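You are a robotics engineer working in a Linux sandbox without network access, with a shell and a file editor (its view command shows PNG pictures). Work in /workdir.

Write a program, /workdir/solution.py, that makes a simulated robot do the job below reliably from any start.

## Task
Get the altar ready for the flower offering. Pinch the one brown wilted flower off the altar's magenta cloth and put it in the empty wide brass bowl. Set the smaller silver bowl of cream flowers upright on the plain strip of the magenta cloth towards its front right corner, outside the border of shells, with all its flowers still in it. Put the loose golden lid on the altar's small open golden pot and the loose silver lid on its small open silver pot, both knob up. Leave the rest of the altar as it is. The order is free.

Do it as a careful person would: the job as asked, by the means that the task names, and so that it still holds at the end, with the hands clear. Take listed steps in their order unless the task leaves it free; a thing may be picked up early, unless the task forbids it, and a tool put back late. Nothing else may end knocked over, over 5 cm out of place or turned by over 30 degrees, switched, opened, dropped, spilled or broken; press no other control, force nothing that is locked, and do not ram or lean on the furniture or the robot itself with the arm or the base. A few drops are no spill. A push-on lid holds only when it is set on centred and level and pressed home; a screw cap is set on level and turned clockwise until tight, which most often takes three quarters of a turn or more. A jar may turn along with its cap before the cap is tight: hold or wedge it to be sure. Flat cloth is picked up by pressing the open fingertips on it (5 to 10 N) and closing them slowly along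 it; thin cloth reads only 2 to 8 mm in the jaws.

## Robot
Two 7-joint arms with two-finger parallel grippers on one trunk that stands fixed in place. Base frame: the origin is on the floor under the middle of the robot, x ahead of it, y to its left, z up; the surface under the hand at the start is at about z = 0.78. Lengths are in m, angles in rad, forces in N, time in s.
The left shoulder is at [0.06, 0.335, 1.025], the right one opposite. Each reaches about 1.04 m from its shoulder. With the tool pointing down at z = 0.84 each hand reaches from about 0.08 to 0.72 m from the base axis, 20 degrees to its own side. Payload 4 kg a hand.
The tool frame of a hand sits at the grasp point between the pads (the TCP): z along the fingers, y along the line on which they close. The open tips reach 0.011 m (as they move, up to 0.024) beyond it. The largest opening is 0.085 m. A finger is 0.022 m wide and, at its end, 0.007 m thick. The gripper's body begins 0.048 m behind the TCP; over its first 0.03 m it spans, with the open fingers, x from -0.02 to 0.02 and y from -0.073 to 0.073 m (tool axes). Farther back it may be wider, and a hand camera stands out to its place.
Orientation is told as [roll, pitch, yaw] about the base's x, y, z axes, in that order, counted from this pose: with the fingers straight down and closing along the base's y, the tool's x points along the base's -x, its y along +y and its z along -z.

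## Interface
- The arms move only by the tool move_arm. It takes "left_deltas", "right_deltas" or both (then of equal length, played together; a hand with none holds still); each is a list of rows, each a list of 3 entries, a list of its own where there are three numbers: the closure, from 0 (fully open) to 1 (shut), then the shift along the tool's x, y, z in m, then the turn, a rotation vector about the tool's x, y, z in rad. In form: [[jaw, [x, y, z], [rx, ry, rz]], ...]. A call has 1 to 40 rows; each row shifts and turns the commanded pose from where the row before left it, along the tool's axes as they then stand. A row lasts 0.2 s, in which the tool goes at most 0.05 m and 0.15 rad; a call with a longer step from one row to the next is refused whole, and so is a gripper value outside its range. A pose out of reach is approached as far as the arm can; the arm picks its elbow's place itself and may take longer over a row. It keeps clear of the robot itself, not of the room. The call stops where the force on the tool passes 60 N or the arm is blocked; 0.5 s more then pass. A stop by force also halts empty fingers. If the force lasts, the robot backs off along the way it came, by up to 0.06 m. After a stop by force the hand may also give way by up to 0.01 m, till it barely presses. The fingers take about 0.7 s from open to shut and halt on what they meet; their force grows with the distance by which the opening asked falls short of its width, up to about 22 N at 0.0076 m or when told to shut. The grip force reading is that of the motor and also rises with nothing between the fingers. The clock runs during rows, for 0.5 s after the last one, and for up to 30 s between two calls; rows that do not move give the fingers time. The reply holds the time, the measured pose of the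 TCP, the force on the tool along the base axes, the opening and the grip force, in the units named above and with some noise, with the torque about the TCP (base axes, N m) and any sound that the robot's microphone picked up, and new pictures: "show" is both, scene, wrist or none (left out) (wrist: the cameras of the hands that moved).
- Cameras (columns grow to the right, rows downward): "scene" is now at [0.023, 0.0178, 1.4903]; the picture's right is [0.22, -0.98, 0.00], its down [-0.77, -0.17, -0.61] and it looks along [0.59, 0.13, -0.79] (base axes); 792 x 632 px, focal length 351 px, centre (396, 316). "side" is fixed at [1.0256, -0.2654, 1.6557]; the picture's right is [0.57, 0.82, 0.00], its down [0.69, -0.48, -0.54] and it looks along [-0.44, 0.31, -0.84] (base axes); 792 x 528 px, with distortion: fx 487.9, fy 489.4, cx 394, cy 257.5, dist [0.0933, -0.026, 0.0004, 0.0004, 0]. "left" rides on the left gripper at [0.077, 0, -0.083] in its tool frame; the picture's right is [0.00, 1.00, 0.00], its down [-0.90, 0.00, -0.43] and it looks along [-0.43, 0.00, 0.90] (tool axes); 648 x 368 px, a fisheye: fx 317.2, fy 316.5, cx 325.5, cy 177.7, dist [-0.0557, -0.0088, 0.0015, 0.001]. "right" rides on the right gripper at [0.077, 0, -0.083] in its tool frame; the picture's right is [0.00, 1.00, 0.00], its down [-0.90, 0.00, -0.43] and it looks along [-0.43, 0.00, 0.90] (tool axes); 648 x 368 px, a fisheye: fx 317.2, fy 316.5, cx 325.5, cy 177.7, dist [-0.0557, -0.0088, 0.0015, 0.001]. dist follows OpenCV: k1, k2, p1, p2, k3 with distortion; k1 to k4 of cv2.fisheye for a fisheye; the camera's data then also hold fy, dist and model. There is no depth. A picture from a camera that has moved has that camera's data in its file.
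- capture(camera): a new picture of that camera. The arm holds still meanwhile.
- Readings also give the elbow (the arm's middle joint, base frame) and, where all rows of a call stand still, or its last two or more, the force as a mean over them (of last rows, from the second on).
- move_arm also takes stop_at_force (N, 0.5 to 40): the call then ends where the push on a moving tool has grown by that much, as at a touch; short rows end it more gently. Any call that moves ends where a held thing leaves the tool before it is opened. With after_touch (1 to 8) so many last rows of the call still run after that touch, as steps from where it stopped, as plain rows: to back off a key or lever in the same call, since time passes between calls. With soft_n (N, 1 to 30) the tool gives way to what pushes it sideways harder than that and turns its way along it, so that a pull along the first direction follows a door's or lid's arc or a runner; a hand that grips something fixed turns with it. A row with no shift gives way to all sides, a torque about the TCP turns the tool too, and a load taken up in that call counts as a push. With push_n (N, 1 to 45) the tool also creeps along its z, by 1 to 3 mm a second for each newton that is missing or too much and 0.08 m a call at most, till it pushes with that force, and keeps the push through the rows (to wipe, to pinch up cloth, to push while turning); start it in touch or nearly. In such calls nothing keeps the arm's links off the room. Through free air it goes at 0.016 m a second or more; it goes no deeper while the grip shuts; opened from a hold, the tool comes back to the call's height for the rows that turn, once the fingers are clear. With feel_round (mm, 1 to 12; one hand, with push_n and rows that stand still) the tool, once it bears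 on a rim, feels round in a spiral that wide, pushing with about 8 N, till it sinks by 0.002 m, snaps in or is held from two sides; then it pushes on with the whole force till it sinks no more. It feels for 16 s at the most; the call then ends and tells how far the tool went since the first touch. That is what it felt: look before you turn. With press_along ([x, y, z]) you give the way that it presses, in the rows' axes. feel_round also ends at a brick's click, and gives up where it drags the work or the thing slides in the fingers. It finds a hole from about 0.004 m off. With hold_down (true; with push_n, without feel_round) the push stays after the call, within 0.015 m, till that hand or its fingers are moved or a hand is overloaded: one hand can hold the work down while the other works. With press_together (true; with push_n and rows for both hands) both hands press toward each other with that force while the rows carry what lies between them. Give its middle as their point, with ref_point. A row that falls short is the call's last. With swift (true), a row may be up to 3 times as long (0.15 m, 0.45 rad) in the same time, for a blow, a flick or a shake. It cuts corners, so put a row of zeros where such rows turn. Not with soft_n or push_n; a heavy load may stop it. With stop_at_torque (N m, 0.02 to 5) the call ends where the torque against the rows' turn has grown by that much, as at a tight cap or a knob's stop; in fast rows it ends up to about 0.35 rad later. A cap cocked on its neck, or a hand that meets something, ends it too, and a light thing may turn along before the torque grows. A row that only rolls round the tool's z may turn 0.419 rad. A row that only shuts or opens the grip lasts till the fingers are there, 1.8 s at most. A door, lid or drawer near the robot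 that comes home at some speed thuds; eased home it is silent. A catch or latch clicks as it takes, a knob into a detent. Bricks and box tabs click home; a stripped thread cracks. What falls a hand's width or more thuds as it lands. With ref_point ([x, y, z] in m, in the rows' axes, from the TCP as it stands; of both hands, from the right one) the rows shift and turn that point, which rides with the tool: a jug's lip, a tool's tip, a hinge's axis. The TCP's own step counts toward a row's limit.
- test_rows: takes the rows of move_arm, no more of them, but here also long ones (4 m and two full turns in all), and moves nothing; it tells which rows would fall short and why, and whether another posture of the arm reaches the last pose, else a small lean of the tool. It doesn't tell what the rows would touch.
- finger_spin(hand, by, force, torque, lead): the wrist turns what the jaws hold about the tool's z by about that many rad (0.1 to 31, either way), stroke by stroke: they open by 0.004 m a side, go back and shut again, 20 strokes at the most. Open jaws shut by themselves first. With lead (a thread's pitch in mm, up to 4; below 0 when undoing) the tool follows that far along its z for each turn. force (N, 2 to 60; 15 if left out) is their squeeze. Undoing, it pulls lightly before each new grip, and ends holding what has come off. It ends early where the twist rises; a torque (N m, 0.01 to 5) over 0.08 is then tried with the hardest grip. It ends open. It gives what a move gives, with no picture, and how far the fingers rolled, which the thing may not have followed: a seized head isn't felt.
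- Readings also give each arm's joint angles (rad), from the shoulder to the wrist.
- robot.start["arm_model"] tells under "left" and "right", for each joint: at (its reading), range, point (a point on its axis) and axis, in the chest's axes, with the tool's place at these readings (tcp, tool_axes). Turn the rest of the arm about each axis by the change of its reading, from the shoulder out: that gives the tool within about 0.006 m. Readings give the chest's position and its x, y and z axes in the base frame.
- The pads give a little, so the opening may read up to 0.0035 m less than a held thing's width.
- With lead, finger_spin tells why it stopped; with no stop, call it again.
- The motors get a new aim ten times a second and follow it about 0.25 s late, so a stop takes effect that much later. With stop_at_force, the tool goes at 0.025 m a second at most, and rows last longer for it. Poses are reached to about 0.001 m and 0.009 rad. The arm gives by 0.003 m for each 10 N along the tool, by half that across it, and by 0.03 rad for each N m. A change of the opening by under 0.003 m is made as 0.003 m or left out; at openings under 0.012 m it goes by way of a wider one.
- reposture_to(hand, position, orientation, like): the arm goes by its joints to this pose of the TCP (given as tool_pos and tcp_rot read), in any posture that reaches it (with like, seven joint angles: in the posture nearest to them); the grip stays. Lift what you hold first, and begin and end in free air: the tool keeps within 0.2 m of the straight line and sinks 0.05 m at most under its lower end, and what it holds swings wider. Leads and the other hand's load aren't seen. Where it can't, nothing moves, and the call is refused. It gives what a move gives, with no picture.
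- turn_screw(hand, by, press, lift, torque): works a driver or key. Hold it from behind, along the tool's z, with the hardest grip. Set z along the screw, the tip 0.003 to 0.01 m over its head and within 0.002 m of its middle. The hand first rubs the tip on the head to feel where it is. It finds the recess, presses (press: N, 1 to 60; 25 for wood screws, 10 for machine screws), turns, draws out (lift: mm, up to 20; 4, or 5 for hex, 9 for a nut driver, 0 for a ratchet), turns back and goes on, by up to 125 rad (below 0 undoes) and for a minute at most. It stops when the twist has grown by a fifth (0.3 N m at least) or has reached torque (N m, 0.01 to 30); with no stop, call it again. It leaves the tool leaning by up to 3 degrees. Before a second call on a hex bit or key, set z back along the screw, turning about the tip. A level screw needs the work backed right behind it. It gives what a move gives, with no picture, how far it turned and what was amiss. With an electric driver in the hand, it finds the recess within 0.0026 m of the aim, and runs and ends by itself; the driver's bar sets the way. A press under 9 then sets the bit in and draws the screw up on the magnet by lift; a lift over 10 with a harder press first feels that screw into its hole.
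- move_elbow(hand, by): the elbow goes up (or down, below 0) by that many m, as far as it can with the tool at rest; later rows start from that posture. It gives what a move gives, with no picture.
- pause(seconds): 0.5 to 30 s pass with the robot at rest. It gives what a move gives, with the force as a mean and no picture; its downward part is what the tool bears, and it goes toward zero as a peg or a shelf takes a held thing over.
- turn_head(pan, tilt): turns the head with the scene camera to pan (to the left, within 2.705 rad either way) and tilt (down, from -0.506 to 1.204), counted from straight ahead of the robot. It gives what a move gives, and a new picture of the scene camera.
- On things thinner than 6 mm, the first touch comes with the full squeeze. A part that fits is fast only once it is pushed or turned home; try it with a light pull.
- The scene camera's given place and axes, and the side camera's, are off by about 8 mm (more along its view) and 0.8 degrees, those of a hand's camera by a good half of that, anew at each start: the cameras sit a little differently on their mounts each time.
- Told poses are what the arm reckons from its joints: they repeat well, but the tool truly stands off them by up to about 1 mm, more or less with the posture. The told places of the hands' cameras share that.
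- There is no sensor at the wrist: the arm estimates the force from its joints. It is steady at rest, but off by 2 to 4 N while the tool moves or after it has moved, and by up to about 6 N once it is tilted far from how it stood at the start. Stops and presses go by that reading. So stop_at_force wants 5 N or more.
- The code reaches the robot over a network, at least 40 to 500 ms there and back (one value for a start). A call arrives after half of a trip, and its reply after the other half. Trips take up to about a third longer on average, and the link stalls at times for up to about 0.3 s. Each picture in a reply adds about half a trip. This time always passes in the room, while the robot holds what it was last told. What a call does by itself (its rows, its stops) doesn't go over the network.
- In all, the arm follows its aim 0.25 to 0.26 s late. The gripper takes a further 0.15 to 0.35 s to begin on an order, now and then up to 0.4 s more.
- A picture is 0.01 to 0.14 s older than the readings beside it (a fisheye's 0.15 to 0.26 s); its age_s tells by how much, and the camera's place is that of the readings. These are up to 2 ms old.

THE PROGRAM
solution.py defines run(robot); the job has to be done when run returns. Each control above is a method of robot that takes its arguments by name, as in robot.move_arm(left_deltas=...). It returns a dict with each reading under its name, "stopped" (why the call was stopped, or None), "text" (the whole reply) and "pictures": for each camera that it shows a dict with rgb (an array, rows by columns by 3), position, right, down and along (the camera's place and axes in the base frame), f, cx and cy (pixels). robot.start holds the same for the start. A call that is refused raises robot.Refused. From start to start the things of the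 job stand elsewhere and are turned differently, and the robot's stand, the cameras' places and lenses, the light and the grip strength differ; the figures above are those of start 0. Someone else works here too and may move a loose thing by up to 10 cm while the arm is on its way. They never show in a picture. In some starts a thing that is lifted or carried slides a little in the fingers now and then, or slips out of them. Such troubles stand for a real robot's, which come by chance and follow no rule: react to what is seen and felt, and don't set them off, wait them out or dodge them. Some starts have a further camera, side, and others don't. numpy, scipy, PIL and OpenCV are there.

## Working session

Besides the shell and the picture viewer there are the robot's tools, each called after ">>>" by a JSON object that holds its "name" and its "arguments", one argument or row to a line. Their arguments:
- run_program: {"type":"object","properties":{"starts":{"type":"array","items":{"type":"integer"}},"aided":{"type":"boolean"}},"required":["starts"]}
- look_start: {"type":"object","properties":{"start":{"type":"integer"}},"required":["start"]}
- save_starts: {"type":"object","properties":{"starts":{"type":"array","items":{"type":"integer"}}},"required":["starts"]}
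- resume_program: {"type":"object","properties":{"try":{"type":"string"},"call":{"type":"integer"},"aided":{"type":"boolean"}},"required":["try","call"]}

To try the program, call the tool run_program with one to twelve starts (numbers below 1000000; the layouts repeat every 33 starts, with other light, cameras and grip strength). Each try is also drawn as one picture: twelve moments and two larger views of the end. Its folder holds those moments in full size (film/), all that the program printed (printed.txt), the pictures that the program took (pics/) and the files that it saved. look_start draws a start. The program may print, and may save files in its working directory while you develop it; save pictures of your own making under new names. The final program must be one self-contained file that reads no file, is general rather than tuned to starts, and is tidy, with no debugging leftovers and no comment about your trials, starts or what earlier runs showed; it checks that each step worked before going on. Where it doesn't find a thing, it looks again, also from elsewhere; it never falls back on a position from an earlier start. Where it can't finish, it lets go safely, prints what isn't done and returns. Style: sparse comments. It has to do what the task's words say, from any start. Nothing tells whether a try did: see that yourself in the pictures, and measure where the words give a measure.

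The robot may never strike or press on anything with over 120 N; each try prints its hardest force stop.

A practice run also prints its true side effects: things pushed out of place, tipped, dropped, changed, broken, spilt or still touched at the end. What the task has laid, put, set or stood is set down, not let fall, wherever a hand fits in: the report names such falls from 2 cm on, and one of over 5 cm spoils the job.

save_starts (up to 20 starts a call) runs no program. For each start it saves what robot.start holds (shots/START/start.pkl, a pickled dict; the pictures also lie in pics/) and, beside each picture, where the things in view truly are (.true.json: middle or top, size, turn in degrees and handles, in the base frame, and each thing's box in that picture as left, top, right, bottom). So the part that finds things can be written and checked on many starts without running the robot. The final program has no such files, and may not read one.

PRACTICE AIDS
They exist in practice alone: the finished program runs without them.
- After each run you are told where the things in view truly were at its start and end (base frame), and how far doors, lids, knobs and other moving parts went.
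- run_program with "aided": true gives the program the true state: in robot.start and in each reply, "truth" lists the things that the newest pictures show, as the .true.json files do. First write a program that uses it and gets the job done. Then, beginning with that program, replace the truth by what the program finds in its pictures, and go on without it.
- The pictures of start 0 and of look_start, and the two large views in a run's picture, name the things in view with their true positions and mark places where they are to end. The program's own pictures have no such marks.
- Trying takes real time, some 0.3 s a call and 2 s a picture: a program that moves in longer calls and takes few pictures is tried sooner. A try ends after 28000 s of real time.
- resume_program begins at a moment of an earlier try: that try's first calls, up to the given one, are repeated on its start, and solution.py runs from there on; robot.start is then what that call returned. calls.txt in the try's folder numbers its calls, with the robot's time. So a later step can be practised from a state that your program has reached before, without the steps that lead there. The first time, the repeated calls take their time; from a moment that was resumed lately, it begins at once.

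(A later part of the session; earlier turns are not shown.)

```bash
cd /workdir && cat src/e_job.py
```

```text
# ---------------------------------------------------------------- the job

Task = namedtuple("Task", "words arm step needs")


class Job:
    def __init__(self, robot):
        self.robot = robot
        self.left, self.right = Arm(robot, "left"), Arm(robot, "right")
        self.altar = None
        self.border = None
        self.ornaments = []
        self.places = {}
        self.missing = set()
        self.false_leads = []
        self.last_seen = {}
        self.lost_at = {}
        self.bowl_fell = False
        self.undone = [
            Task("the wilted flower into its bowl", self.right, self.clear_flower, ("wilted flower", "brass bowl")),
            Task("the flower bowl onto the cloth", self.right, self.set_bowl, ("flower bowl",)),
            Task("the silver lid onto its pot", self.left, partial(self.cover, "silver"), ("silver pot", "silver lid")),
            Task("the golden lid onto its pot", self.left, partial(self.cover, "golden"), ("golden pot", "golden lid")),
        ]

    # ---- getting about

    def flanks(self):
        """Room kept free for the wall to the altar's left and the rack before its right corner."""
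        deep, wide = self.altar.half
        return [self.altar.beside((-deep - 0.095, deep), (wide + 0.15, wide + 0.27), COUNTER + 2.0),
                self.altar.beside((-deep - 0.235, -deep - 0.075), (-wide - 0.3, -wide + 0.04), COUNTER + 0.245)]

    def things(self, without=()):
        return [Block(place, place[2] + SHAPES[name].height, SHAPES[name].radius)
                for name, place in self.places.items() if name not in without]

    def low_blocks(self, without=()):
        deep, wide = self.altar.half
        blocks = [self.altar, self.altar.beside((-deep - 0.13, deep), (wide + 0.05, wide + 0.15), COUNTER + 0.05)]
        if self.border is not None:
            blocks += [self.border, Block(self.border.middle, CLOTH + 0.08, 0.095)]
        return blocks + self.things(without) + self.ornaments

    def hub(self, z):
        """A place over the open counter before the altar."""
        return self.altar.place(-self.altar.half[0] - 0.2, 0.1, z)

    def high_over_hub(self, arm):
        return self.hub(arm.shoulder[2] + 0.1), attitude(0.0, 0.1)

    def safe_height(self, arm, tcp, axes, blocks):
        """The lowest height of the TCP at which hand and load pass over what stands here, the elbow not cramped."""
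        centres, radii = hand_balls(tcp, axes, max(arm.width, arm.opening))
        lowest = centres[:, 2] - radii
        if arm.load:
            centres = np.vstack([centres, tcp + axes @ arm.load.foot])
            radii, lowest = np.append(radii, SHAPES[arm.load.name].radius), np.append(lowest, centres[-1, 2])
        floor = np.full(len(radii), COUNTER + 0.018)
        for block in blocks:
            floor = np.maximum(floor, block.top - 2.0 * np.maximum(block.distance(centres) - radii - 0.012, 0.0))
        rise = np.max(floor + 0.012 - lowest)
        wrist = tcp - WRIST_TO_TCP * axes[:, 2] - arm.shoulder
        lacking = (WRIST_RANGE[0] - 0.015) ** 2 - wrist[0] ** 2 - wrist[1] ** 2
        return tcp[2] + (max(rise, np.sqrt(lacking) - wrist[2]) if lacking > 0 else rise)

    def travel(self, arm, tcp, axes, speed=None):
        """Takes the hand to a pose, or as near above it as is clear, over low things and round tall ones."""
        if arm.twisted and arm.load is None:
            arm.untwist(*self.high_over_hub(arm))
        blocks, flanks = self.low_blocks(without=arm.load[:1] if arm.load else ()), self.flanks()

        def route(*stops):
            poses = []
            for a, b in zip(stops, stops[1:]):
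                count = int(max(apart(a[0], b[0]) / 0.01, angle_between(a[1], b[1]) / 0.05)) + 2
                for share in np.linspace(0, 1, count):
                    point, turned = between(a, b, share)
                    height = max(point[2], self.safe_height(arm, point, turned, blocks))
                    poses.append((at_height(point, height), turned))
            return poses

        def cost(poses):
            rooms = [min(clearance(*pose, max(arm.width, arm.opening), flanks), 0.02) for pose in poses]
            points = np.array([point for point, _ in poses])
            return np.linalg.norm(np.diff(points, axis=0) * [1, 1, 3], axis=1).sum() - 100 * min(rooms)

        routes = [route(arm.aim, (tcp, axes))]
        halfway, half_turned = between(arm.aim, (tcp, axes), 0.5)
        for aside in (0.02, 0.045):
            routes.append(route(arm.aim, (halfway - [0.0, arm.side * aside, 0.0], half_turned), (tcp, axes)))
        for aside in ([0.0, 0.1, 0.0], [0.0, 0.0, 0.0], [0.08, 0.0, 0.0]):
            hub = self.hub(min(arm.aim[0][2], tcp[2])) + aside
            swung = Rotation.from_rotvec((arm.bearing(hub) - arm.bearing(arm.aim[0])) * UP).as_matrix() @ arm.aim[1]
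            routes.append(route(arm.aim, (hub, swung), (tcp, axes)))
            routes.append(route(arm.aim, (hub, swung), (hub, axes), (tcp, axes)))
        arrived = arm.follow(min(routes, key=cost), speed or (0.1 if arm.load else 0.2))
        self.check_load(arm)
        if arm.load is None:
            arm.mind_elbow()
        if not arrived:
            arm.twisted = True
            raise Setback(f"the {arm.hand} hand did not get where it should")

    def choose_attitude(self, arm, point, in_tool, tilts, opening, without):
        """The attitude that brings a point of the tool to a place with the most room and the least twist."""
        blocks = self.flanks() + self.low_blocks(without)
        blocks = [block for block in blocks if block is not self.altar or point[2] < CLOTH]
        options = []
        for tilt in tilts:
            for swing in np.radians(np.arange(-100, 101, 10)):
                axes = attitude(arm.bearing(point) + swing, tilt)
                tcp = point - axes @ in_tool
                poses = [tcp, tcp + 0.03 * UP - 0.04 * axes[:, 2]]
                if all(arm.reaches(pose, axes) for pose in poses):
                    room = min(clearance(pose, axes, opening, blocks) for pose in poses)
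                    options.append((100 * min(room, 0.015) - 0.3 * abs(swing) - 2 * abs(tilt - tilts[0]), axes))
        if not options:
            self.missing.add(without[0])
            raise Setback(f"the {without[0]} is out of reach")
        return max(options, key=lambda option: option[0])[1]

    def make_way(self, arm):
        """Takes a hand out of the head's view and turns its camera to the front."""
        heading = np.arctan2(arm.axes[1, 0], arm.axes[0, 0]) % (2 * np.pi)
        if arm.side * arm.joints[6] > 0:
            heading -= 2 * np.pi
        arm.follow([(at_height(arm.tcp, max(arm.aside[2], arm.tcp[2])), arm.axes),
                    (arm.aside, attitude(heading / 2, 0.0)), (arm.aside, attitude(0.0, 0.1))])
        arm.easy_joints = arm.joints

    def park(self, arm):
        self.travel(arm, *self.high_over_hub(arm))
        arm.move(arm.aside)

    # ---- looking

    def head_view(self, pan, tilt):
        self.robot.turn_head(pan=pan, tilt=tilt)
        return View(self.robot.capture(camera="scene")["pictures"]["scene"])

    def locate_altar(self):
        for pan, tilt in ((0.0, 0.75), (0.35, 0.6), (-0.35, 0.6)):
            self.altar = find_altar(self.head_view(pan, tilt))
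            if self.altar is not None:
                return
        raise Setback("the altar is not in sight")

    def calibrate(self, arm):
        """Finds how the hand's camera really sits by viewing the counter from several sides."""
        spot, views = self.hub(COUNTER), []
        self.travel(arm, *self.high_over_hub(arm))
        for height in (0.17, 0.2):
            for swing, tilt, rise in ((-1.5, 0.4, 0.0), (0.0, 0.0, 0.0), (0.0, 0.55, 0.07), (1.5, 0.4, 0.0)):
                axes = attitude(arm.bearing(spot) + swing, tilt)
                ahead = at_height(axes[:, 0], 0.0)
                self.travel(arm, spot + (height + rise) * UP - 0.1 * (tilt - 0.2) * ahead, axes)
                views.append(arm.look())
            mount = fit_mount(views, spot)
            if mount is not None:
                arm.mount = mount
                return

    def viewing_pose(self, x, y, height, tilt):
        """The pose that puts a hand's camera over a place given from the middle of the altar's front edge."""
        axes = attitude(self.altar.yaw, tilt)
        return self.altar.place(x - self.altar.half[0], y, COUNTER + height) - axes @ CAMERA_IN_TOOL, axes

    def view_from(self, arm, viewpoint):
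        arm.width = FULL_OPENING
        self.travel(arm, *self.viewing_pose(*viewpoint))
        arm.twisted = np.abs(arm.joints[[4, 6]]).max() > 2.5
        return arm.look()

    def spot(self, view, name, levels, near=None, reach=None, least=0.6):
        """The merit and place of the best sighting of a thing on these levels, or None."""
        deep, wide = self.altar.half
        pot = name.replace("lid", "pot")
        others = self.things(without=(name, name.replace("pot", "lid"), pot)) + self.ornaments
        leftmost = 0.1 if name == "wilted flower" else wide + 0.32

        def on_counter(points):
            x, y = np.moveaxis(self.altar.local(points), -1, 0)
            free = (x < -deep + 0.01) & (y > -wide - 0.06) & (y < leftmost)
            sightlines = (view.position - points) / (view.position[2] - COUNTER)
            for block in self.low_blocks(without=(name,)) if name == "wilted flower" else []:
                free &= block.distance(points + sightlines * (block.top - COUNTER)) > 0
            return free

        def on_cloth(points):
            free = (self.altar.distance(points) < 0.01) & (self.altar.local(points)[..., 1] < leftmost)
            if name.endswith(("pot", "flower")):
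                free &= self.border.distance(points) > 0
            return free if name.endswith("pot") else free & outside(points, others, SHAPES[name].radius / 2)

        sightings = []
        for level in levels:
            middle = at_height(view.position if near is None else near, level)
            area = (middle, reach or min(view.position[2] - level, 0.4), on_counter if level == COUNTER else on_cloth)
            if name == "wilted flower":
                sightings += [find_flower(view, *area), level == COUNTER and find_petals(view, *area)]
            elif level != SEAT:
                sightings.append(find_round(view, name, *area, least))
            elif pot in self.places:
                sightings.append(find_round(view, name, at_height(self.places[pot], SEAT), 0.014, least=0.36))
        return max(filter(None, sightings), key=lambda sighting: sighting[0], default=None)

    def survey(self, arm):
        """Looks over the altar and the counter on a hand's side and notes what stands where."""
        view = self.view_from(arm, VIEWPOINTS[arm.hand][0])
        if arm is self.right:
            self.altar = find_altar(view) or self.altar
            self.border, _ = find_border(view, self.altar, [])
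        self.ornaments = []
        sightings = [(name, self.spot(view, name, [CLOTH]))
                     for name in (["wilted flower"] if arm is self.right else ["golden pot", "silver pot"])]
        for viewpoint in VIEWPOINTS[arm.hand][1:3]:
            counter = self.view_from(arm, viewpoint)
            sightings += [(name, self.spot(counter, name, [COUNTER])) for name in TINTS
                          if not name.endswith("pot") and self.places.get(name, UP * COUNTER)[2] == COUNTER]
        for name, (_, place) in sorted((pair for pair in sightings if pair[1]), key=lambda pair: pair[1][0]):
            self.places[name] = place
        _, self.ornaments = find_border(view, self.altar, self.things())

    def viewpoints_round(self, arm, place, offsets):
        """Those of the viewpoints about a place that the hand can take."""
        viewpoints = np.add(offsets, [*self.altar.local(place) + [self.altar.half[0], 0.0], 0.0, 0.0])
        poses = [self.viewing_pose(*viewpoint) for viewpoint in viewpoints]
        return [viewpoint for viewpoint, (tcp, axes) in zip(viewpoints, poses)
                if arm.reaches(tcp, axes) and clearance(tcp, axes, FULL_OPENING, self.flanks()) > 0.015
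                and np.linalg.norm(tcp - WRIST_TO_TCP * axes[:, 2] - self.robot.start["chest position"]) > 0.29]

    def scan(self, arm, name, viewpoints, best=(0.0, None)):
        """The merit and place of the best sighting from these viewpoints; a sure one ends the round."""
        for viewpoint in viewpoints:
            if best[0] > SURE:
                break
            merit, place = self.spot(self.view_from(arm, viewpoint), name, LEVELS[name]) or (0.0, None)
            if name == "wilted flower" and merit and best[0] and apart(place, best[1]) < 0.01:
                merit = 1.0
            if merit > best[0] and all(lead != name or apart(place, spot) > 0.02 for lead, spot in self.false_leads):
                best = (merit, place)
        return best

    def search(self, arm, name):
        """Looks for a thing from one place after another, beginning round where it was last seen."""
        for _ in range(4):
            last = self.last_seen[name] = self.places.pop(name, self.last_seen.get(name, arm.tcp))
            best = self.scan(arm, name, self.viewpoints_round(arm, last, FROM_ABOVE))
            if best[0] > SURE or name not in TIPPED or not self.rescue_lid(arm, name, last):
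                break
        usual = np.array(sorted(VIEWPOINTS[arm.hand], key=lambda point: apart(self.viewing_pose(*point)[0], last)))
        merit, place = self.scan(arm, name, usual, best)
        if not merit:
            merit, place = self.scan(arm, name, usual + [-0.04, -0.03 * arm.side, 0.0, 0.05])
        if not merit:
            raise Impasse(f"the {name} is nowhere to be seen")
        self.places[name] = place
        self.missing.discard(name)
        if name in TIPPED:
            self.false_leads.append((name, place))

    def stand_off(self, name, tcp, axes):
        """Draws a place of the TCP back until the altar does not hide a thing at its foot from the camera."""
        place = self.places[name]
        gap = max(self.altar.distance(place) - SHAPES[name].radius, 0.0)
        overhang = self.altar.local(tcp + axes @ CAMERA_IN_TOOL)[0] + self.altar.half[0]
        excess = max(overhang + 0.02 - gap, 0.0) if place[2] + SHAPES[name].rim < COUNTER + 0.02 else 0.0
        return self.altar.place(*self.altar.local(tcp) - [excess, 0.0], tcp[2])

    def close_in(self, arm, name, pose_for):
        """Moves to where a thing is seen well and looks until it is where it was thought to be."""
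        for _ in range(4):
            thought = self.places[name]
            tcp, axes = pose_for(thought)
            self.travel(arm, self.stand_off(name, tcp, axes), axes)
            view = arm.look()
            sighting = self.spot(view, name, [thought[2]], thought, 0.012, least=0.75)
            if sighting:
                self.places[name] = sighting[1]
< truncated lines 281-308 >
...l something bears."""
        arm.move(at_height(tcp, arm.aim[0][2]), speed=0.05)
        if arm.feel(tcp + 0.008 * UP) < 0.005:
            arm.feel(tcp - slack * UP, 0.001, 5.0)
        self.check_load(arm)

    def release(self, arm, width):
        self.places[arm.load.name] = arm.tcp + arm.axes @ arm.load.foot
        arm.load = None
        arm.grip(width)

    def pinch_flower(self, arm, name):
        """Takes a flower with no more force than holds it, the fingertips just clear of what it lies on."""
        arm.width = 0.032

        def over_flower(place):
            axes = self.choose_attitude(arm, place, FINGERTIPS, np.arange(0.05, 0.8, 0.05), arm.width, (name,))
            return place - axes @ FINGERTIPS + 0.03 * UP, axes

        place, axes, _ = self.close_in(arm, name, over_flower)
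        tcp = place - axes @ FINGERTIPS + 0.006 * axes[2, 0] * UP
        self.set_down(arm, tcp, 0.005)
        if arm.tcp[2] > tcp[2] + 0.003:
            raise Setback(f"the fingers met something on their way to the {name}")
        height = arm.tcp[2] + 0.0021
        arm.move(at_height(arm.aim[0], height))
        # The jaws make no small steps, so each slightly tighter pinch starts from a wider opening.
        for width in 0.0222 - np.geomspace(0.002, 0.009, 18):
            arm.grip(width + 0.0035)
            arm.hover(height)
            arm.grip(width)
            if arm.steady_squeeze() > 0.4:
                self.take_up(arm, name, place)
                arm.shift(0.003 * UP)
                if arm.steady_squeeze() > 0.3:
                    return
                arm.load = None
        self.missing.add(name)
        raise Setback(f"the pinch missed the {name}")

    def clear_flower(self, arm):
        flower, bowl, floor = "wilted flower", "brass bowl", 0.009 * UP

        def over_bowl(place):
            tilts = (0.15, 0.05, 0.3, 0.45, 0.6)
            axes = self.choose_attitude(arm, place + floor, FINGERTIPS, tilts, 0.03, (bowl, flower))
            return place - axes @ FINGERTIPS + 0.064 * UP - 0.025 * axes[:, 0], axes

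        self.pinch_flower(arm, flower)
        try:
            place, axes, _ = self.close_in(arm, bowl, over_bowl)
            tcp = place + floor - axes @ FINGERTIPS
            arm.follow([(at_height(tcp, arm.aim[0][2]), axes), (tcp + 0.02 * UP, axes)], 0.1)
            if arm.feel(tcp) > 0.006:
                self.check_load(arm)
                raise Setback("the fingers met something on their way into the brass bowl")
            self.release(arm, 0.03)
        except Slip as slip:
            print(slip)
        place, _, view = self.close_in(arm, bowl, over_bowl)
        if find_petals(view, place + 0.005 * UP, 0.028, least=0.075) is None:
            self.missing.add(flower)
            raise Setback("the wilted flower is not in the brass bowl")
        self.places[flower] = place

    def carry_aside(self, arm):
        """Takes the load low along the altar's front towards the plain strip, so that it need not cross the shells."""
        name, (tcp, axes) = arm.load.name, arm.aim
        foot = tcp + axes @ arm.load.foot
        strip = self.altar.local(self.border.place(*-self.border.half, 0.0))[1]
        way = self.altar.place(self.altar.local(foot)[0], strip, COUNTER) - foot
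        steps = []
        for step in np.linspace(0.02 * UP, 0.02 * UP + way, 20):
            if not (outside(foot + step, self.things(without=(name,)), SHAPES[name].radius + 0.005)
                    and clearance(tcp + step, axes, arm.opening, [self.altar]) > 0
                    and clearance(tcp + step, axes, arm.opening, self.flanks()) > 0.015):
                break
            steps.append(step)
        if steps:
            arm.follow([(tcp + step, axes) for step in steps], 0.1)
            self.check_load(arm)

    def set_bowl(self, arm):
        name = "flower bowl"
        grasp = (SHAPES[name].rim - 0.002) * UP
        front, right = self.altar.local(self.border.place(*-self.border.half, 0.0))
        goal = self.altar.place(front + 0.075, (right - self.altar.half[1]) / 2, CLOTH)
        if not outside(goal, self.things(without=(name,)), SHAPES[name].radius):
            raise Impasse("the place for the flower bowl is not free")
        tilt = next((tilt for tilt in np.arange(0.15, 1.0, 0.05)
                     if arm.reaches(goal + grasp + 0.04 * UP, attitude(arm.bearing(goal) + 0.3, tilt))), 1.0)
        arm.width = FULL_OPENING

        def over_bowl(place):
            axes = self.choose_attitude(arm, place + grasp, np.zeros(3), (tilt,), FULL_OPENING, (name,))
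            return place + grasp - 0.05 * axes[:, 2], axes

        place, axes, _ = self.close_in(arm, name, over_bowl)
        self.bowl_fell |= self.lost_at.get(name, place)[2] > place[2] + 0.04
        arm.move(at_height(place, arm.aim[0][2]))
        if arm.feel(place + grasp) > 0.005:
            raise Setback("the fingers met something on their way round the flower bowl")
        arm.grip(0.06)
        if not (arm.holds() and arm.opening < 0.076):
            raise Setback("the grip missed the flower bowl")
        self.take_up(arm, name, place)
        if place[2] < CLOTH:
            self.carry_aside(arm)
        axes = self.choose_attitude(arm, goal + grasp, np.zeros(3), (tilt,), FULL_OPENING, (name,))
        self.travel(arm, goal + grasp + 0.015 * UP, axes, 0.15)
        foot = held_foot(arm.look(), name, arm.load.foot)
        self.set_down(arm, goal - axes @ foot, 0.012)
        self.release(arm, FULL_OPENING)
        arm.shift(0.03 * UP - 0.03 * axes[:, 2])
        sighting = self.spot(arm.look(), name, [CLOTH], goal, 0.01)
        if sighting is None:
            self.missing.add(name)
            raise Setback("the flower bowl does not stand where it should")
        self.places[name] = sighting[1]

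    def cover(self, metal, arm):
        lid, pot = f"{metal} lid", f"{metal} pot"
        knob = (SHAPES[lid].height - KNOB_RADIUS) * UP
        in_tool = np.array([0.0, 0.0, tip_length(2 * KNOB_RADIUS) - (0.0035 if metal == "golden" else 0.007)])
        seat = at_height(self.places[pot], SEAT)
        for tilt in np.arange(0.3 if metal == "golden" else 0.4, 1.2, 0.02):
            axes = attitude(arm.bearing(seat), tilt)
            if arm.reaches(seat + knob + 0.02 * UP - axes @ in_tool, axes):
                break
        if tilt > 0.8:
            in_tool[0] = -0.004
        arm.width = 0.05

        def over_lid(place):
            axes = self.choose_attitude(arm, place + knob, in_tool, (tilt,), 0.03, (lid,))
            return place + knob - axes @ in_tool - 0.045 * axes[:, 2], axes

        def before_pot(place):
            axes = attitude(arm.bearing(place), tilt)
            back = at_height(axes[:, 0], 0.0) / np.cos(tilt) * np.interp(tilt, (0.6, 1.0), (0.05, 0.09))
            return at_height(place, SEAT + 0.0185) - back - axes @ arm.load.foot, axes

        place, axes, _ = self.close_in(arm, lid, over_lid)
        tcp = place + knob - axes @ in_tool
        arm.width = 0.024
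        arm.move(at_height(tcp, arm.aim[0][2]))
        if arm.feel(tcp) > 0.002:
            self.missing.add(lid)
            raise Setback(f"the fingers met something on their way to the {lid}")
        arm.grip(0.0)
        if not (arm.holds() and arm.opening < 0.012):
            self.missing.add(lid)
            raise Setback(f"the grip missed the {lid}'s knob")
        self.take_up(arm, lid, place)

        place, axes, view = self.close_in(arm, pot, before_pot)
        foot = held_foot(view, lid, arm.load.foot * [1, 0, 1])
        seat = at_height(place, SEAT)
        self.travel(arm, seat + 0.012 * UP - axes @ foot, axes)
        arm.rest()
        self.set_down(arm, seat - arm.axes @ foot, 0.0)
        self.release(arm, 0.056)
        self.settle_lid(arm, lid, seat, in_tool)

    def settle_lid(self, arm, lid, seat, in_tool):
        """Looks at a lid that was let go on its pot, and eases it towards the middle until it lies level."""
        height = arm.tcp[2]
        for _ in range(6):
            arm.shift(-0.012 * arm.axes[:, 2])
            view = arm.look()
            sighting = self.spot(view, lid, [SEAT])
            if sighting is None:
                self.missing.add(lid)
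                raise Setback(f"the {lid} is not on its pot")
            knob = foot = self.places[lid] = sighting[1]
            if lid == "silver lid":
                knob, foot = find_knob(view, foot), outline_middle(view, lid, foot)
            if apart(foot, seat) > (0.0045 if lid == "silver lid" else 0.003):
                ease = seat - foot
            elif apart(knob, foot) > 0.0013:
                ease = at_height(knob - foot, 0.0) * 0.002 / apart(knob, foot)
                seat = foot + ease
            else:
                arm.shift(0.02 * UP - 0.02 * arm.axes[:, 2])
                return
            arm.width = 0.024
            arm.move(at_height(knob - arm.axes @ in_tool, height), speed=0.05)
            arm.grip(0.0)
            arm.follow([(arm.aim[0] + 0.001 * UP + share * ease, arm.aim[1]) for share in (0, 1)], 0.01)
            arm.grip(0.056)
        raise Setback(f"the {lid} does not lie level")

    def grasp_for_fallen(self, arm, lid, point, in_tool, heading, lean):
        """The attitude in which to take a fallen lid, and the tilt that then stands it up, room permitting."""
        blocks, options = self.flanks() + self.low_blocks(), []
        tilts = np.linspace(-0.6, 1.0, 9)
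        for turn in np.radians(np.arange(0, 360, 15)):
            for tilt in tilts:
                axes = attitude(heading + turn, tilt)
                poses = [point - axes @ in_tool - back * axes[:, 2] for back in (0.0, 0.02, 0.04)]
                if np.cos(heading + turn - arm.bearing(point)) < -0.2 or not all(arm.reaches(p, axes) for p in poses):
                    continue
                room = sum(min(clearance(pose, axes, arm.width, blocks), 0.005) for pose in poses)
                final = tilts[-1] if np.cos(turn) > 0 else tilts[0]
                if not (lean and abs(np.sin(turn)) < 0.3 and abs(final - tilt) > 1.3):
                    final = tilt
                options.append((150 * room + abs(final - tilt) + 0.3 * abs(np.cos(turn)), axes, final))
        if not options:
            raise Impasse(f"the {lid} has fallen out of reach")
        return max(options, key=lambda option: option[0])[1:]

    def rescue_lid(self, arm, lid, near):
        """Brings a lid that has fallen about here out onto the open counter; tells whether there was one."""
        front = -self.altar.half[0]
        blocks = [block for block in self.low_blocks() if block.top < CLOTH]

        def likelihood(points):
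            x = self.altar.local(points)[..., 0] - front
            return np.select([x < -0.05, x < 0.025], [1.0, 1.35]) * outside(points, blocks)

        def drawn_out(tcp):
            x, y = self.altar.local(tcp)
            return self.altar.place(min(x, front - 0.1), y, tcp[2] + 0.015)

        views = [self.view_from(arm, viewpoint) for viewpoint in self.viewpoints_round(arm, near, ASLANT)]
        fallen = views and find_fallen(views, lid, at_height(near, COUNTER), 0.12, likelihood)
        if not fallen:
            return False
        middle, heading, lean = fallen
        point = middle if lean else at_height(middle, COUNTER + SHAPES[lid].height - KNOB_RADIUS)
        arm.width = 0.062 if lean else 0.03
        in_tool = np.array([0.0, 0.0, 0.014])
        axes, tilt = self.grasp_for_fallen(arm, lid, point, in_tool, heading, lean)
        tcp = point - axes @ in_tool
        self.places[lid] = at_height(middle, COUNTER)
        self.travel(arm, drawn_out(tcp - 0.04 * axes[:, 2]), axes)
        if arm.feel(tcp - 0.04 * axes[:, 2]) > 0.004:
            raise Impasse(f"the way to the fallen {lid} is barred")
        if arm.feel(tcp) > 0.008:
            raise Setback(f"the fingers met something on their way to the fallen {lid}")
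        arm.grip(0.0)
        if not arm.holds():
            raise Setback(f"the grip missed the fallen {lid}")
        self.take_up(arm, lid, middle)
        arm.follow([(tcp + 0.003 * UP, axes), (drawn_out(tcp), axes)], 0.05)
        self.check_load(arm)

        others = self.things(without=(lid,))
        place = max((self.altar.place(front - x, y, point[2]) for x in (0.17, 0.24) for y in (0.19, 0.3)),
                    key=lambda place: min([0.07, *(block.distance(place) for block in others)]))
        axes = self.choose_attitude(arm, place, in_tool, (tilt, 0.85 * tilt), 0.07, (lid,))
        self.travel(arm, place - axes @ in_tool + 0.02 * UP, axes)
        self.set_down(arm, place - axes @ in_tool, 0.008)
        self.release(arm, 0.07)
        arm.shift(0.05 * UP)
        return True

    # ---- the whole

    def let_go(self, arm):
        """Puts what the hand holds back where it came from, and lifts the hand clear."""
        arm.rest()
        if arm.load:
            tcp, axes = arm.load.origin
            try:
                self.travel(arm, tcp + 0.02 * UP, axes)
            except Setback as setback:
                print(setback)
        if arm.load:
            arm.rest()
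            arm.feel(at_height(arm.tcp, arm.load.origin[0][2]))
            arm.load = None
        arm.grip(min(max(arm.width, arm.opening + 0.015), FULL_OPENING))
        if arm.tcp[2] < CLOTH + 0.12:
            arm.shift(0.03 * UP - 0.03 * arm.axes[:, 2])

    def attempt(self, arm, step, needs=()):
        """Tries a step until it has worked, looking anew for whatever went missing; tells whether it did."""
        for _ in range(8):
            try:
                for name in needs:
                    if name in self.missing or name not in self.places:
                        self.search(arm, name)
                step(arm)
                return True
            except (Setback, self.robot.Refused) as setback:
                print(setback)
                self.let_go(arm)
                if isinstance(setback, Impasse):
                    break
        return False

    def carry_out(self):
        self.make_way(self.left)
        self.make_way(self.right)
        self.locate_altar()
        for arm in (self.right, self.left):
            ready = self.attempt(arm, self.calibrate) and self.attempt(arm, self.survey)
            for task in [task for task in self.undone if task.arm is arm and ready]:
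                if self.attempt(arm, task.step, task.needs):
                    self.undone.remove(task)
            self.attempt(arm, self.park)
            if not ready:
                return


def run(robot):
    job = Job(robot)
    try:
        job.carry_out()
    except (Setback, robot.Refused) as setback:
        print(setback)
    for task in job.undone:
        print("Not done:", task.words)
    if job.bowl_fell:
        print("Not made sure: the flower bowl fell far enough to lose flowers")
    elif not job.undone:
        print("The altar is ready.")
```

```bash
cd /workdir && sed -n 278,312p src/e_job.py; cat src/a_head.py; cat src/d_arm.py
```

```text
            sighting = self.spot(view, name, [thought[2]], thought, 0.012, least=0.75)
            if sighting:
                self.places[name] = sighting[1]
                return sighting[1], axes, view
            arm.shift(0.06 * UP - 0.06 * axes[:, 2])
            sighting = self.spot(arm.look(), name, [thought[2]], thought, 0.13)
            if sighting is None:
                break
            self.places[name] = sighting[1]
        self.missing.add(name)
        raise Setback(f"the {name} is not where it was")

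    # ---- handling

    def take_up(self, arm, name, place):
        arm.load = Load(name, arm.axes.T @ (place - arm.tcp), (arm.tcp, arm.axes))
        self.false_leads.clear()

    def check_load(self, arm):
        """Makes sure that the hand still has its load; a flower is held too lightly to go by the squeeze alone."""
        if arm.load is None or not arm.halted and (arm.holds() or arm.load.name == "wilted flower"):
            return
        if arm.steady_squeeze() < 0.3 or arm.opening < 0.003:
            name = arm.load.name
            self.places[name] = self.lost_at[name] = arm.tcp + arm.axes @ arm.load.foot
            self.missing.add(name)
            arm.load = None
            raise Slip(f"the {name} slipped out of the fingers")

    def set_down(self, arm, tcp, slack):
        """Lowers the hand to a place, and as much beyond it, until something bears."""
        arm.move(at_height(tcp, arm.aim[0][2]), speed=0.05)
        if arm.feel(tcp + 0.008 * UP) < 0.005:
            arm.feel(tcp - slack * UP, 0.001, 5.0)
        self.check_load(arm)
"""Gets the altar ready: wilted flower into the brass bowl, flower bowl onto the cloth, lids onto their pots."""
from collections import namedtuple
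from functools import partial

import cv2
import numpy as np
from scipy import ndimage
from scipy.optimize import least_squares
from scipy.signal import fftconvolve
from scipy.spatial.transform import Rotation

UP = np.array([0.0, 0.0, 1.0])
COUNTER = 0.78
CLOTH = COUNTER + 0.075
SEAT = CLOTH + 0.022
ALTAR_DEPTH = 0.365
DRAPE = 0.06

FULL_OPENING = 0.085
FINGERS_DOWN = np.diag([-1.0, 1.0, -1.0])
WRIST_TO_TCP = 0.3095
WRIST_RANGE = (0.275, 0.727)
CAMERA_IN_TOOL = np.array([0.077, 0.0, -0.083])
FINGERTIPS = np.array([-0.005, 0.0, 0.024])

# Places for a hand's camera, from the middle of the altar's front edge: x, y, height and the hand's tilt.
VIEWPOINTS = {
    "right": [(-0.03, -0.1, 0.5, 0.62), (-0.25, 0.0, 0.34, 0.45), (-0.13, 0.0, 0.34, 0.5),
              (0.06, -0.17, 0.33, 0.5), (-0.1, -0.15, 0.42, 0.4), (-0.16, 0.16, 0.34, 0.45)],
    "left": [(0.05, 0.2, 0.47, 0.72), (-0.28, 0.24, 0.34, 0.42), (-0.15, 0.2, 0.34, 0.47),
             (-0.21, 0.42, 0.34, 0.12), (-0.3, 0.02, 0.34, 0.42), (-0.14, 0.0, 0.34, 0.47),
             (-0.02, 0.24, 0.33, 0.5), (0.2, 0.2, 0.37, 0.8)],
}

# The same from a thing's last known place: from above it, and aslant from all sides and under the cloth's hem.
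FROM_ABOVE = [(0.0, 0.0, 0.29, 0.45), (-0.05, 0.05, 0.29, 0.45), (0.05, -0.03, 0.29, 0.45)]
ASLANT = [(0.05, 0.0, 0.25, 0.3), (-0.02, -0.09, 0.25, 0.4), (-0.13, -0.06, 0.24, 0.68), (-0.12, 0.05, 0.24, 0.65),
          (-0.02, 0.07, 0.25, 0.4)]

# Round things: the rim's radius and height, the whole height, the innermost clear circle, and the rise towards it.
Shape = namedtuple("Shape", "radius rim height inner slope")
SHAPES = {
    "wilted flower": Shape(0.010, 0.003, 0.006, 0.010, 0.0),
    "brass bowl": Shape(0.054, 0.043, 0.044, 0.054, 0.0),
    "flower bowl": Shape(0.0345, 0.034, 0.035, 0.0335, 0.0),
    "golden lid": Shape(0.022, 0.004, 0.0245, 0.022, 0.0),
    "silver lid": Shape(0.021, 0.004, 0.039, 0.012, 0.57),
    "golden pot": Shape(0.026, 0.025, 0.026, 0.019, 0.0),
    "silver pot": Shape(0.020, 0.025, 0.026, 0.0165, 0.0),
}
# The ranges of red and yellow tint inside a thing's rim.
TINTS = {
    "brass bowl": ((0.0, 0.55), (0.45, 1.4)),
    "flower bowl": ((-0.05, 0.3), (0.06, 0.42)),
    "golden lid": ((0.0, 0.42), (0.3, 0.82)),
    "silver lid": ((-0.12, 0.24), (-0.1, 0.29)),
    "golden pot": ((0.05, 0.55), (0.78, 1.6)),
    "silver pot": ((0.55, 1.4), (-0.3, 0.3)),
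}
LEVELS = {
    "wilted flower": (COUNTER, CLOTH),
    "brass bowl": (COUNTER,),
    "flower bowl": (COUNTER, CLOTH),
    "golden lid": (COUNTER, CLOTH, SEAT),
    "silver lid": (COUNTER, CLOTH, SEAT),
    "golden pot": (CLOTH,),
    "silver pot": (CLOTH,),
}
SURE = 0.8
KNOB_RADIUS = 0.004
# How far a lid's axis is from upright when it rests on its rim and its knob.
TIPPED = {"golden lid": 2.27, "silver lid": 2.0}


class Setback(Exception):
    """A step did not go as planned."""


class Slip(Setback):
    """A hand has lost its load."""


class Impasse(Setback):
    """Trying again would not help."""


def at_height(point, z):
    return np.array([point[0], point[1], z])


def apart(a, b):
    return float(np.hypot(a[0] - b[0], a[1] - b[1]))


def turn2d(angle):
    return np.array([[np.cos(angle), -np.sin(angle)], [np.sin(angle), np.cos(angle)]])


def attitude(heading, tilt):
    """Tool axes with the fingers leaning from straight down towards the heading, camera on top."""
    ch, sh, ct, st = np.cos(heading), np.sin(heading), np.cos(tilt), np.sin(tilt)
    return np.array([[ct * ch, sh, st * ch], [ct * sh, -ch, st * sh], [st, 0.0, -ct]])


def tip_length(opening):
    """How far the fingertips reach beyond the TCP."""
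    return np.sqrt(0.057 ** 2 - (opening / 2 - 0.006) ** 2) - 0.0328


# ---------------------------------------------------------------- arms

class Block:
    """An upright obstacle: a rectangle on the plan, grown by a radius, up to a height."""

    def __init__(self, middle, top, radius=0.0, half=(0.0, 0.0), yaw=0.0):
        self.middle, self.top, self.radius = np.array(middle[:2], float), top, radius
        self.half, self.yaw = np.array(half, float), yaw

    def local(self, points):
        return (np.asarray(points)[..., :2] - self.middle) @ turn2d(self.yaw)

    def place(self, x, y, z):
        return at_height(self.middle + turn2d(self.yaw) @ [x, y], z)

    def beside(self, xs, ys, top):
        """A block that spans these ranges along this one's axes."""
        return Block(self.place(np.mean(xs), np.mean(ys), 0.0), top, 0.0, (np.ptp(xs) / 2, np.ptp(ys) / 2), self.yaw)

    def distance(self, points):
        return np.linalg.norm(np.maximum(np.abs(self.local(points)) - self.half, 0.0), axis=-1) - self.radius


def outside(points, blocks, margin=0.0):
    return np.all([block.distance(points) > margin for block in blocks], axis=0)


def hand_balls(tcp, axes, opening):
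    """Centres and radii of balls that enclose the fingers, the camera and the wrist."""
    balls = [(0, 0, -0.11, 0.048), (-0.05, 0, -0.11, 0.024), (0.085, 0, -0.095, 0.028), (0, 0, -0.055, 0.02),
             (0, 0, -0.18, 0.05), (0, 0, -0.25, 0.05), (0, 0, -WRIST_TO_TCP, 0.06)]
    for side in (-1, 1):
        balls += [(0, side * opening / 2, tip_length(opening) - 0.01, 0.012),
                  (0, side * (opening / 2 + 0.01), -0.018, 0.016),
                  (0, side * 0.05, -0.065, 0.023), (0.055, side * 0.025, -0.15, 0.03)]
    balls = np.array(balls)
    return tcp + balls[:, :3] @ axes.T, balls[:, 3]


def clearance(tcp, axes, opening, blocks):
    centres, radii = hand_balls(tcp, axes, opening)
    gaps = [np.hypot(np.maximum(block.distance(centres), 0), np.maximum(centres[:, 2] - block.top, 0)) - radii
            for block in blocks]
    return float(np.min(gaps, initial=1.0))


def between(start, end, share):
    """The pose that share of the way from one pose to another."""
    turn = Rotation.from_matrix(start[1].T @ end[1]).as_rotvec()
    return start[0] + share * (end[0] - start[0]), start[1] @ Rotation.from_rotvec(share * turn).as_matrix()


def angle_between(a, b):
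    return float(Rotation.from_matrix(a.T @ b).magnitude())


# What a hand carries: its name, its foot in the tool's axes, and the pose in which it was taken up.
Load = namedtuple("Load", "name foot origin")


class Arm:
    def __init__(self, robot, hand):
        self.robot, self.hand = robot, hand
        self.side = 1 if hand == "left" else -1
        self.shoulder = np.add(robot.start["chest position"], robot.start["arm_model"][hand]["point"][1])
        self.aside = self.shoulder + [0.27, self.side * 0.1, 0.1]
        self.mount = np.zeros(6)
        self.width = FULL_OPENING
        self.load = None
        self.halted = False
        self.twisted = False
        self._note(robot.start)
        self.aim = (self.tcp, self.axes)
        self.easy_joints = self.joints

    def _note(self, reply):
        self.tcp = np.array(reply[f"{self.hand}_tool_pos"])
        self.axes = Rotation.from_euler("xyz", reply[f"{self.hand}_tcp_rot"]).as_matrix() @ FINGERS_DOWN
        self.joints = np.array(reply[f"{self.hand}_joint angles"])
        self.elbow = np.array(reply[f"{self.hand}_elbow"])
        self.opening = reply[f"{self.hand}_opening"]
        self.squeeze = reply[f"{self.hand}_grip_force"]

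    def bearing(self, point):
        return float(np.arctan2(point[1] - self.shoulder[1], point[0] - self.shoulder[0]))

    def stretch(self, tcp, axes):
        return float(np.linalg.norm(tcp - WRIST_TO_TCP * axes[:, 2] - self.shoulder))

    def reaches(self, tcp, axes):
        return WRIST_RANGE[0] < self.stretch(tcp, axes) < WRIST_RANGE[1]

    def holds(self):
        return self.squeeze > 5.0 and self.opening > 0.003

    def _play(self, poses, **options):
        """Runs through poses, one to a row; tells whether the last was reached."""
        for first in range(0, len(poses), 40):
            rows = []
            for tcp, axes in poses[first:first + 40]:
                shift = self.aim[1].T @ (tcp - self.aim[0])
                turn = Rotation.from_matrix(self.aim[1].T @ axes).as_rotvec()
                rows.append([float(1 - self.width / FULL_OPENING), shift.tolist(), turn.tolist()])
                self.aim = (tcp, axes)
            reply = self.robot.move_arm(**{f"{self.hand}_deltas": rows}, **options)
            self._note(reply)
            short = np.linalg.norm(self.tcp - self.aim[0]) > 0.006 or angle_between(self.axes, self.aim[1]) > 0.04
            self.halted = bool(reply["stopped"] or short)
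            if self.halted:
                self.aim = (self.tcp, self.axes)
                return False
        return True

    def follow(self, poses, speed=0.2):
        """Goes through poses, starting and ending gently."""
        poses = [self.aim, *poses]
        costs = [max(np.linalg.norm(b[0] - a[0]) / (0.2 * speed), angle_between(a[1], b[1]) / 0.14, 1e-6)
                 for a, b in zip(poses, poses[1:])]
        marks = np.concatenate([[0.0], np.cumsum(costs)])
        count = int(np.ceil(marks[-1])) + 2
        pace = np.minimum(np.minimum(np.arange(1, count + 1), np.arange(count, 0, -1)), 3)
        rows = []
        for mark in np.cumsum(pace) / pace.sum() * marks[-1]:
            leg = min(np.searchsorted(marks, mark) - 1, len(costs) - 1)
            rows.append(between(poses[leg], poses[leg + 1], (mark - marks[leg]) / costs[leg]))
        return self._play(rows)

    def move(self, tcp, axes=None, speed=0.2):
        return self.follow([(np.asarray(tcp, float), self.aim[1] if axes is None else axes)], speed)

    def shift(self, by, speed=0.1):
        return self.move(self.aim[0] + by, speed=speed)

    def feel(self, tcp, step=0.004, force=6.0):
        """Goes straight and slowly towards a place until something is touched; tells how far short it ended."""
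        axes = self.aim[1]
        count = max(int(np.ceil(np.linalg.norm(tcp - self.aim[0]) / step)), 1)
        rows = [between(self.aim, (tcp, axes), (i + 1) / count) for i in range(count)]
        return 0.0 if self._play(rows, stop_at_force=force) else float(np.linalg.norm(tcp - self.tcp))

    def grip(self, width):
        self.width = width
        self._play([self.aim] * 3)

    def rest(self):
        self._note(self.robot.pause(seconds=0.5))
        self.aim = (self.tcp, self.axes)

    def steady_squeeze(self):
        readings = []
        for _ in range(3):
            self.rest()
            readings.append(self.squeeze)
        return float(np.mean(readings))

    def hover(self, height):
        """Brings the TCP to a height more closely than one move does."""
        for _ in range(5):
            if abs(height - self.tcp[2]) > 0.0004:
                self.shift((height - self.tcp[2]) * UP)

    def mind_elbow(self):
        """Raises the elbow again if it has swung in towards the head."""
        heading = self.bearing(self.tcp - WRIST_TO_TCP * self.axes[:, 2])
        if self.side * ((self.elbow - self.shoulder)[:2] @ turn2d(heading))[1] < -0.13:
            self._note(self.robot.move_elbow(hand=self.hand, by=0.2))

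    def untwist(self, tcp, axes):
        """Goes to a pose in free air and there into the easy posture, after joints have wandered to their ends."""
        self.twisted = False
        self.move(at_height(self.tcp, max(self.tcp[2], CLOTH + 0.17)))
        self.move(at_height(tcp, self.aim[0][2]))
        if np.linalg.norm(self.tcp - tcp) < 0.18:
            orientation = Rotation.from_matrix(axes @ FINGERS_DOWN).as_euler("xyz")
            self.robot.reposture_to(hand=self.hand, position=tcp.tolist(), orientation=orientation.tolist(),
                                    like=self.easy_joints.tolist())
            self.rest()

    def look(self):
        self.rest()
        picture = self.robot.capture(camera=self.hand)["pictures"][self.hand]
        return View(picture, self.mount, (self.tcp, self.axes, self.opening))
```

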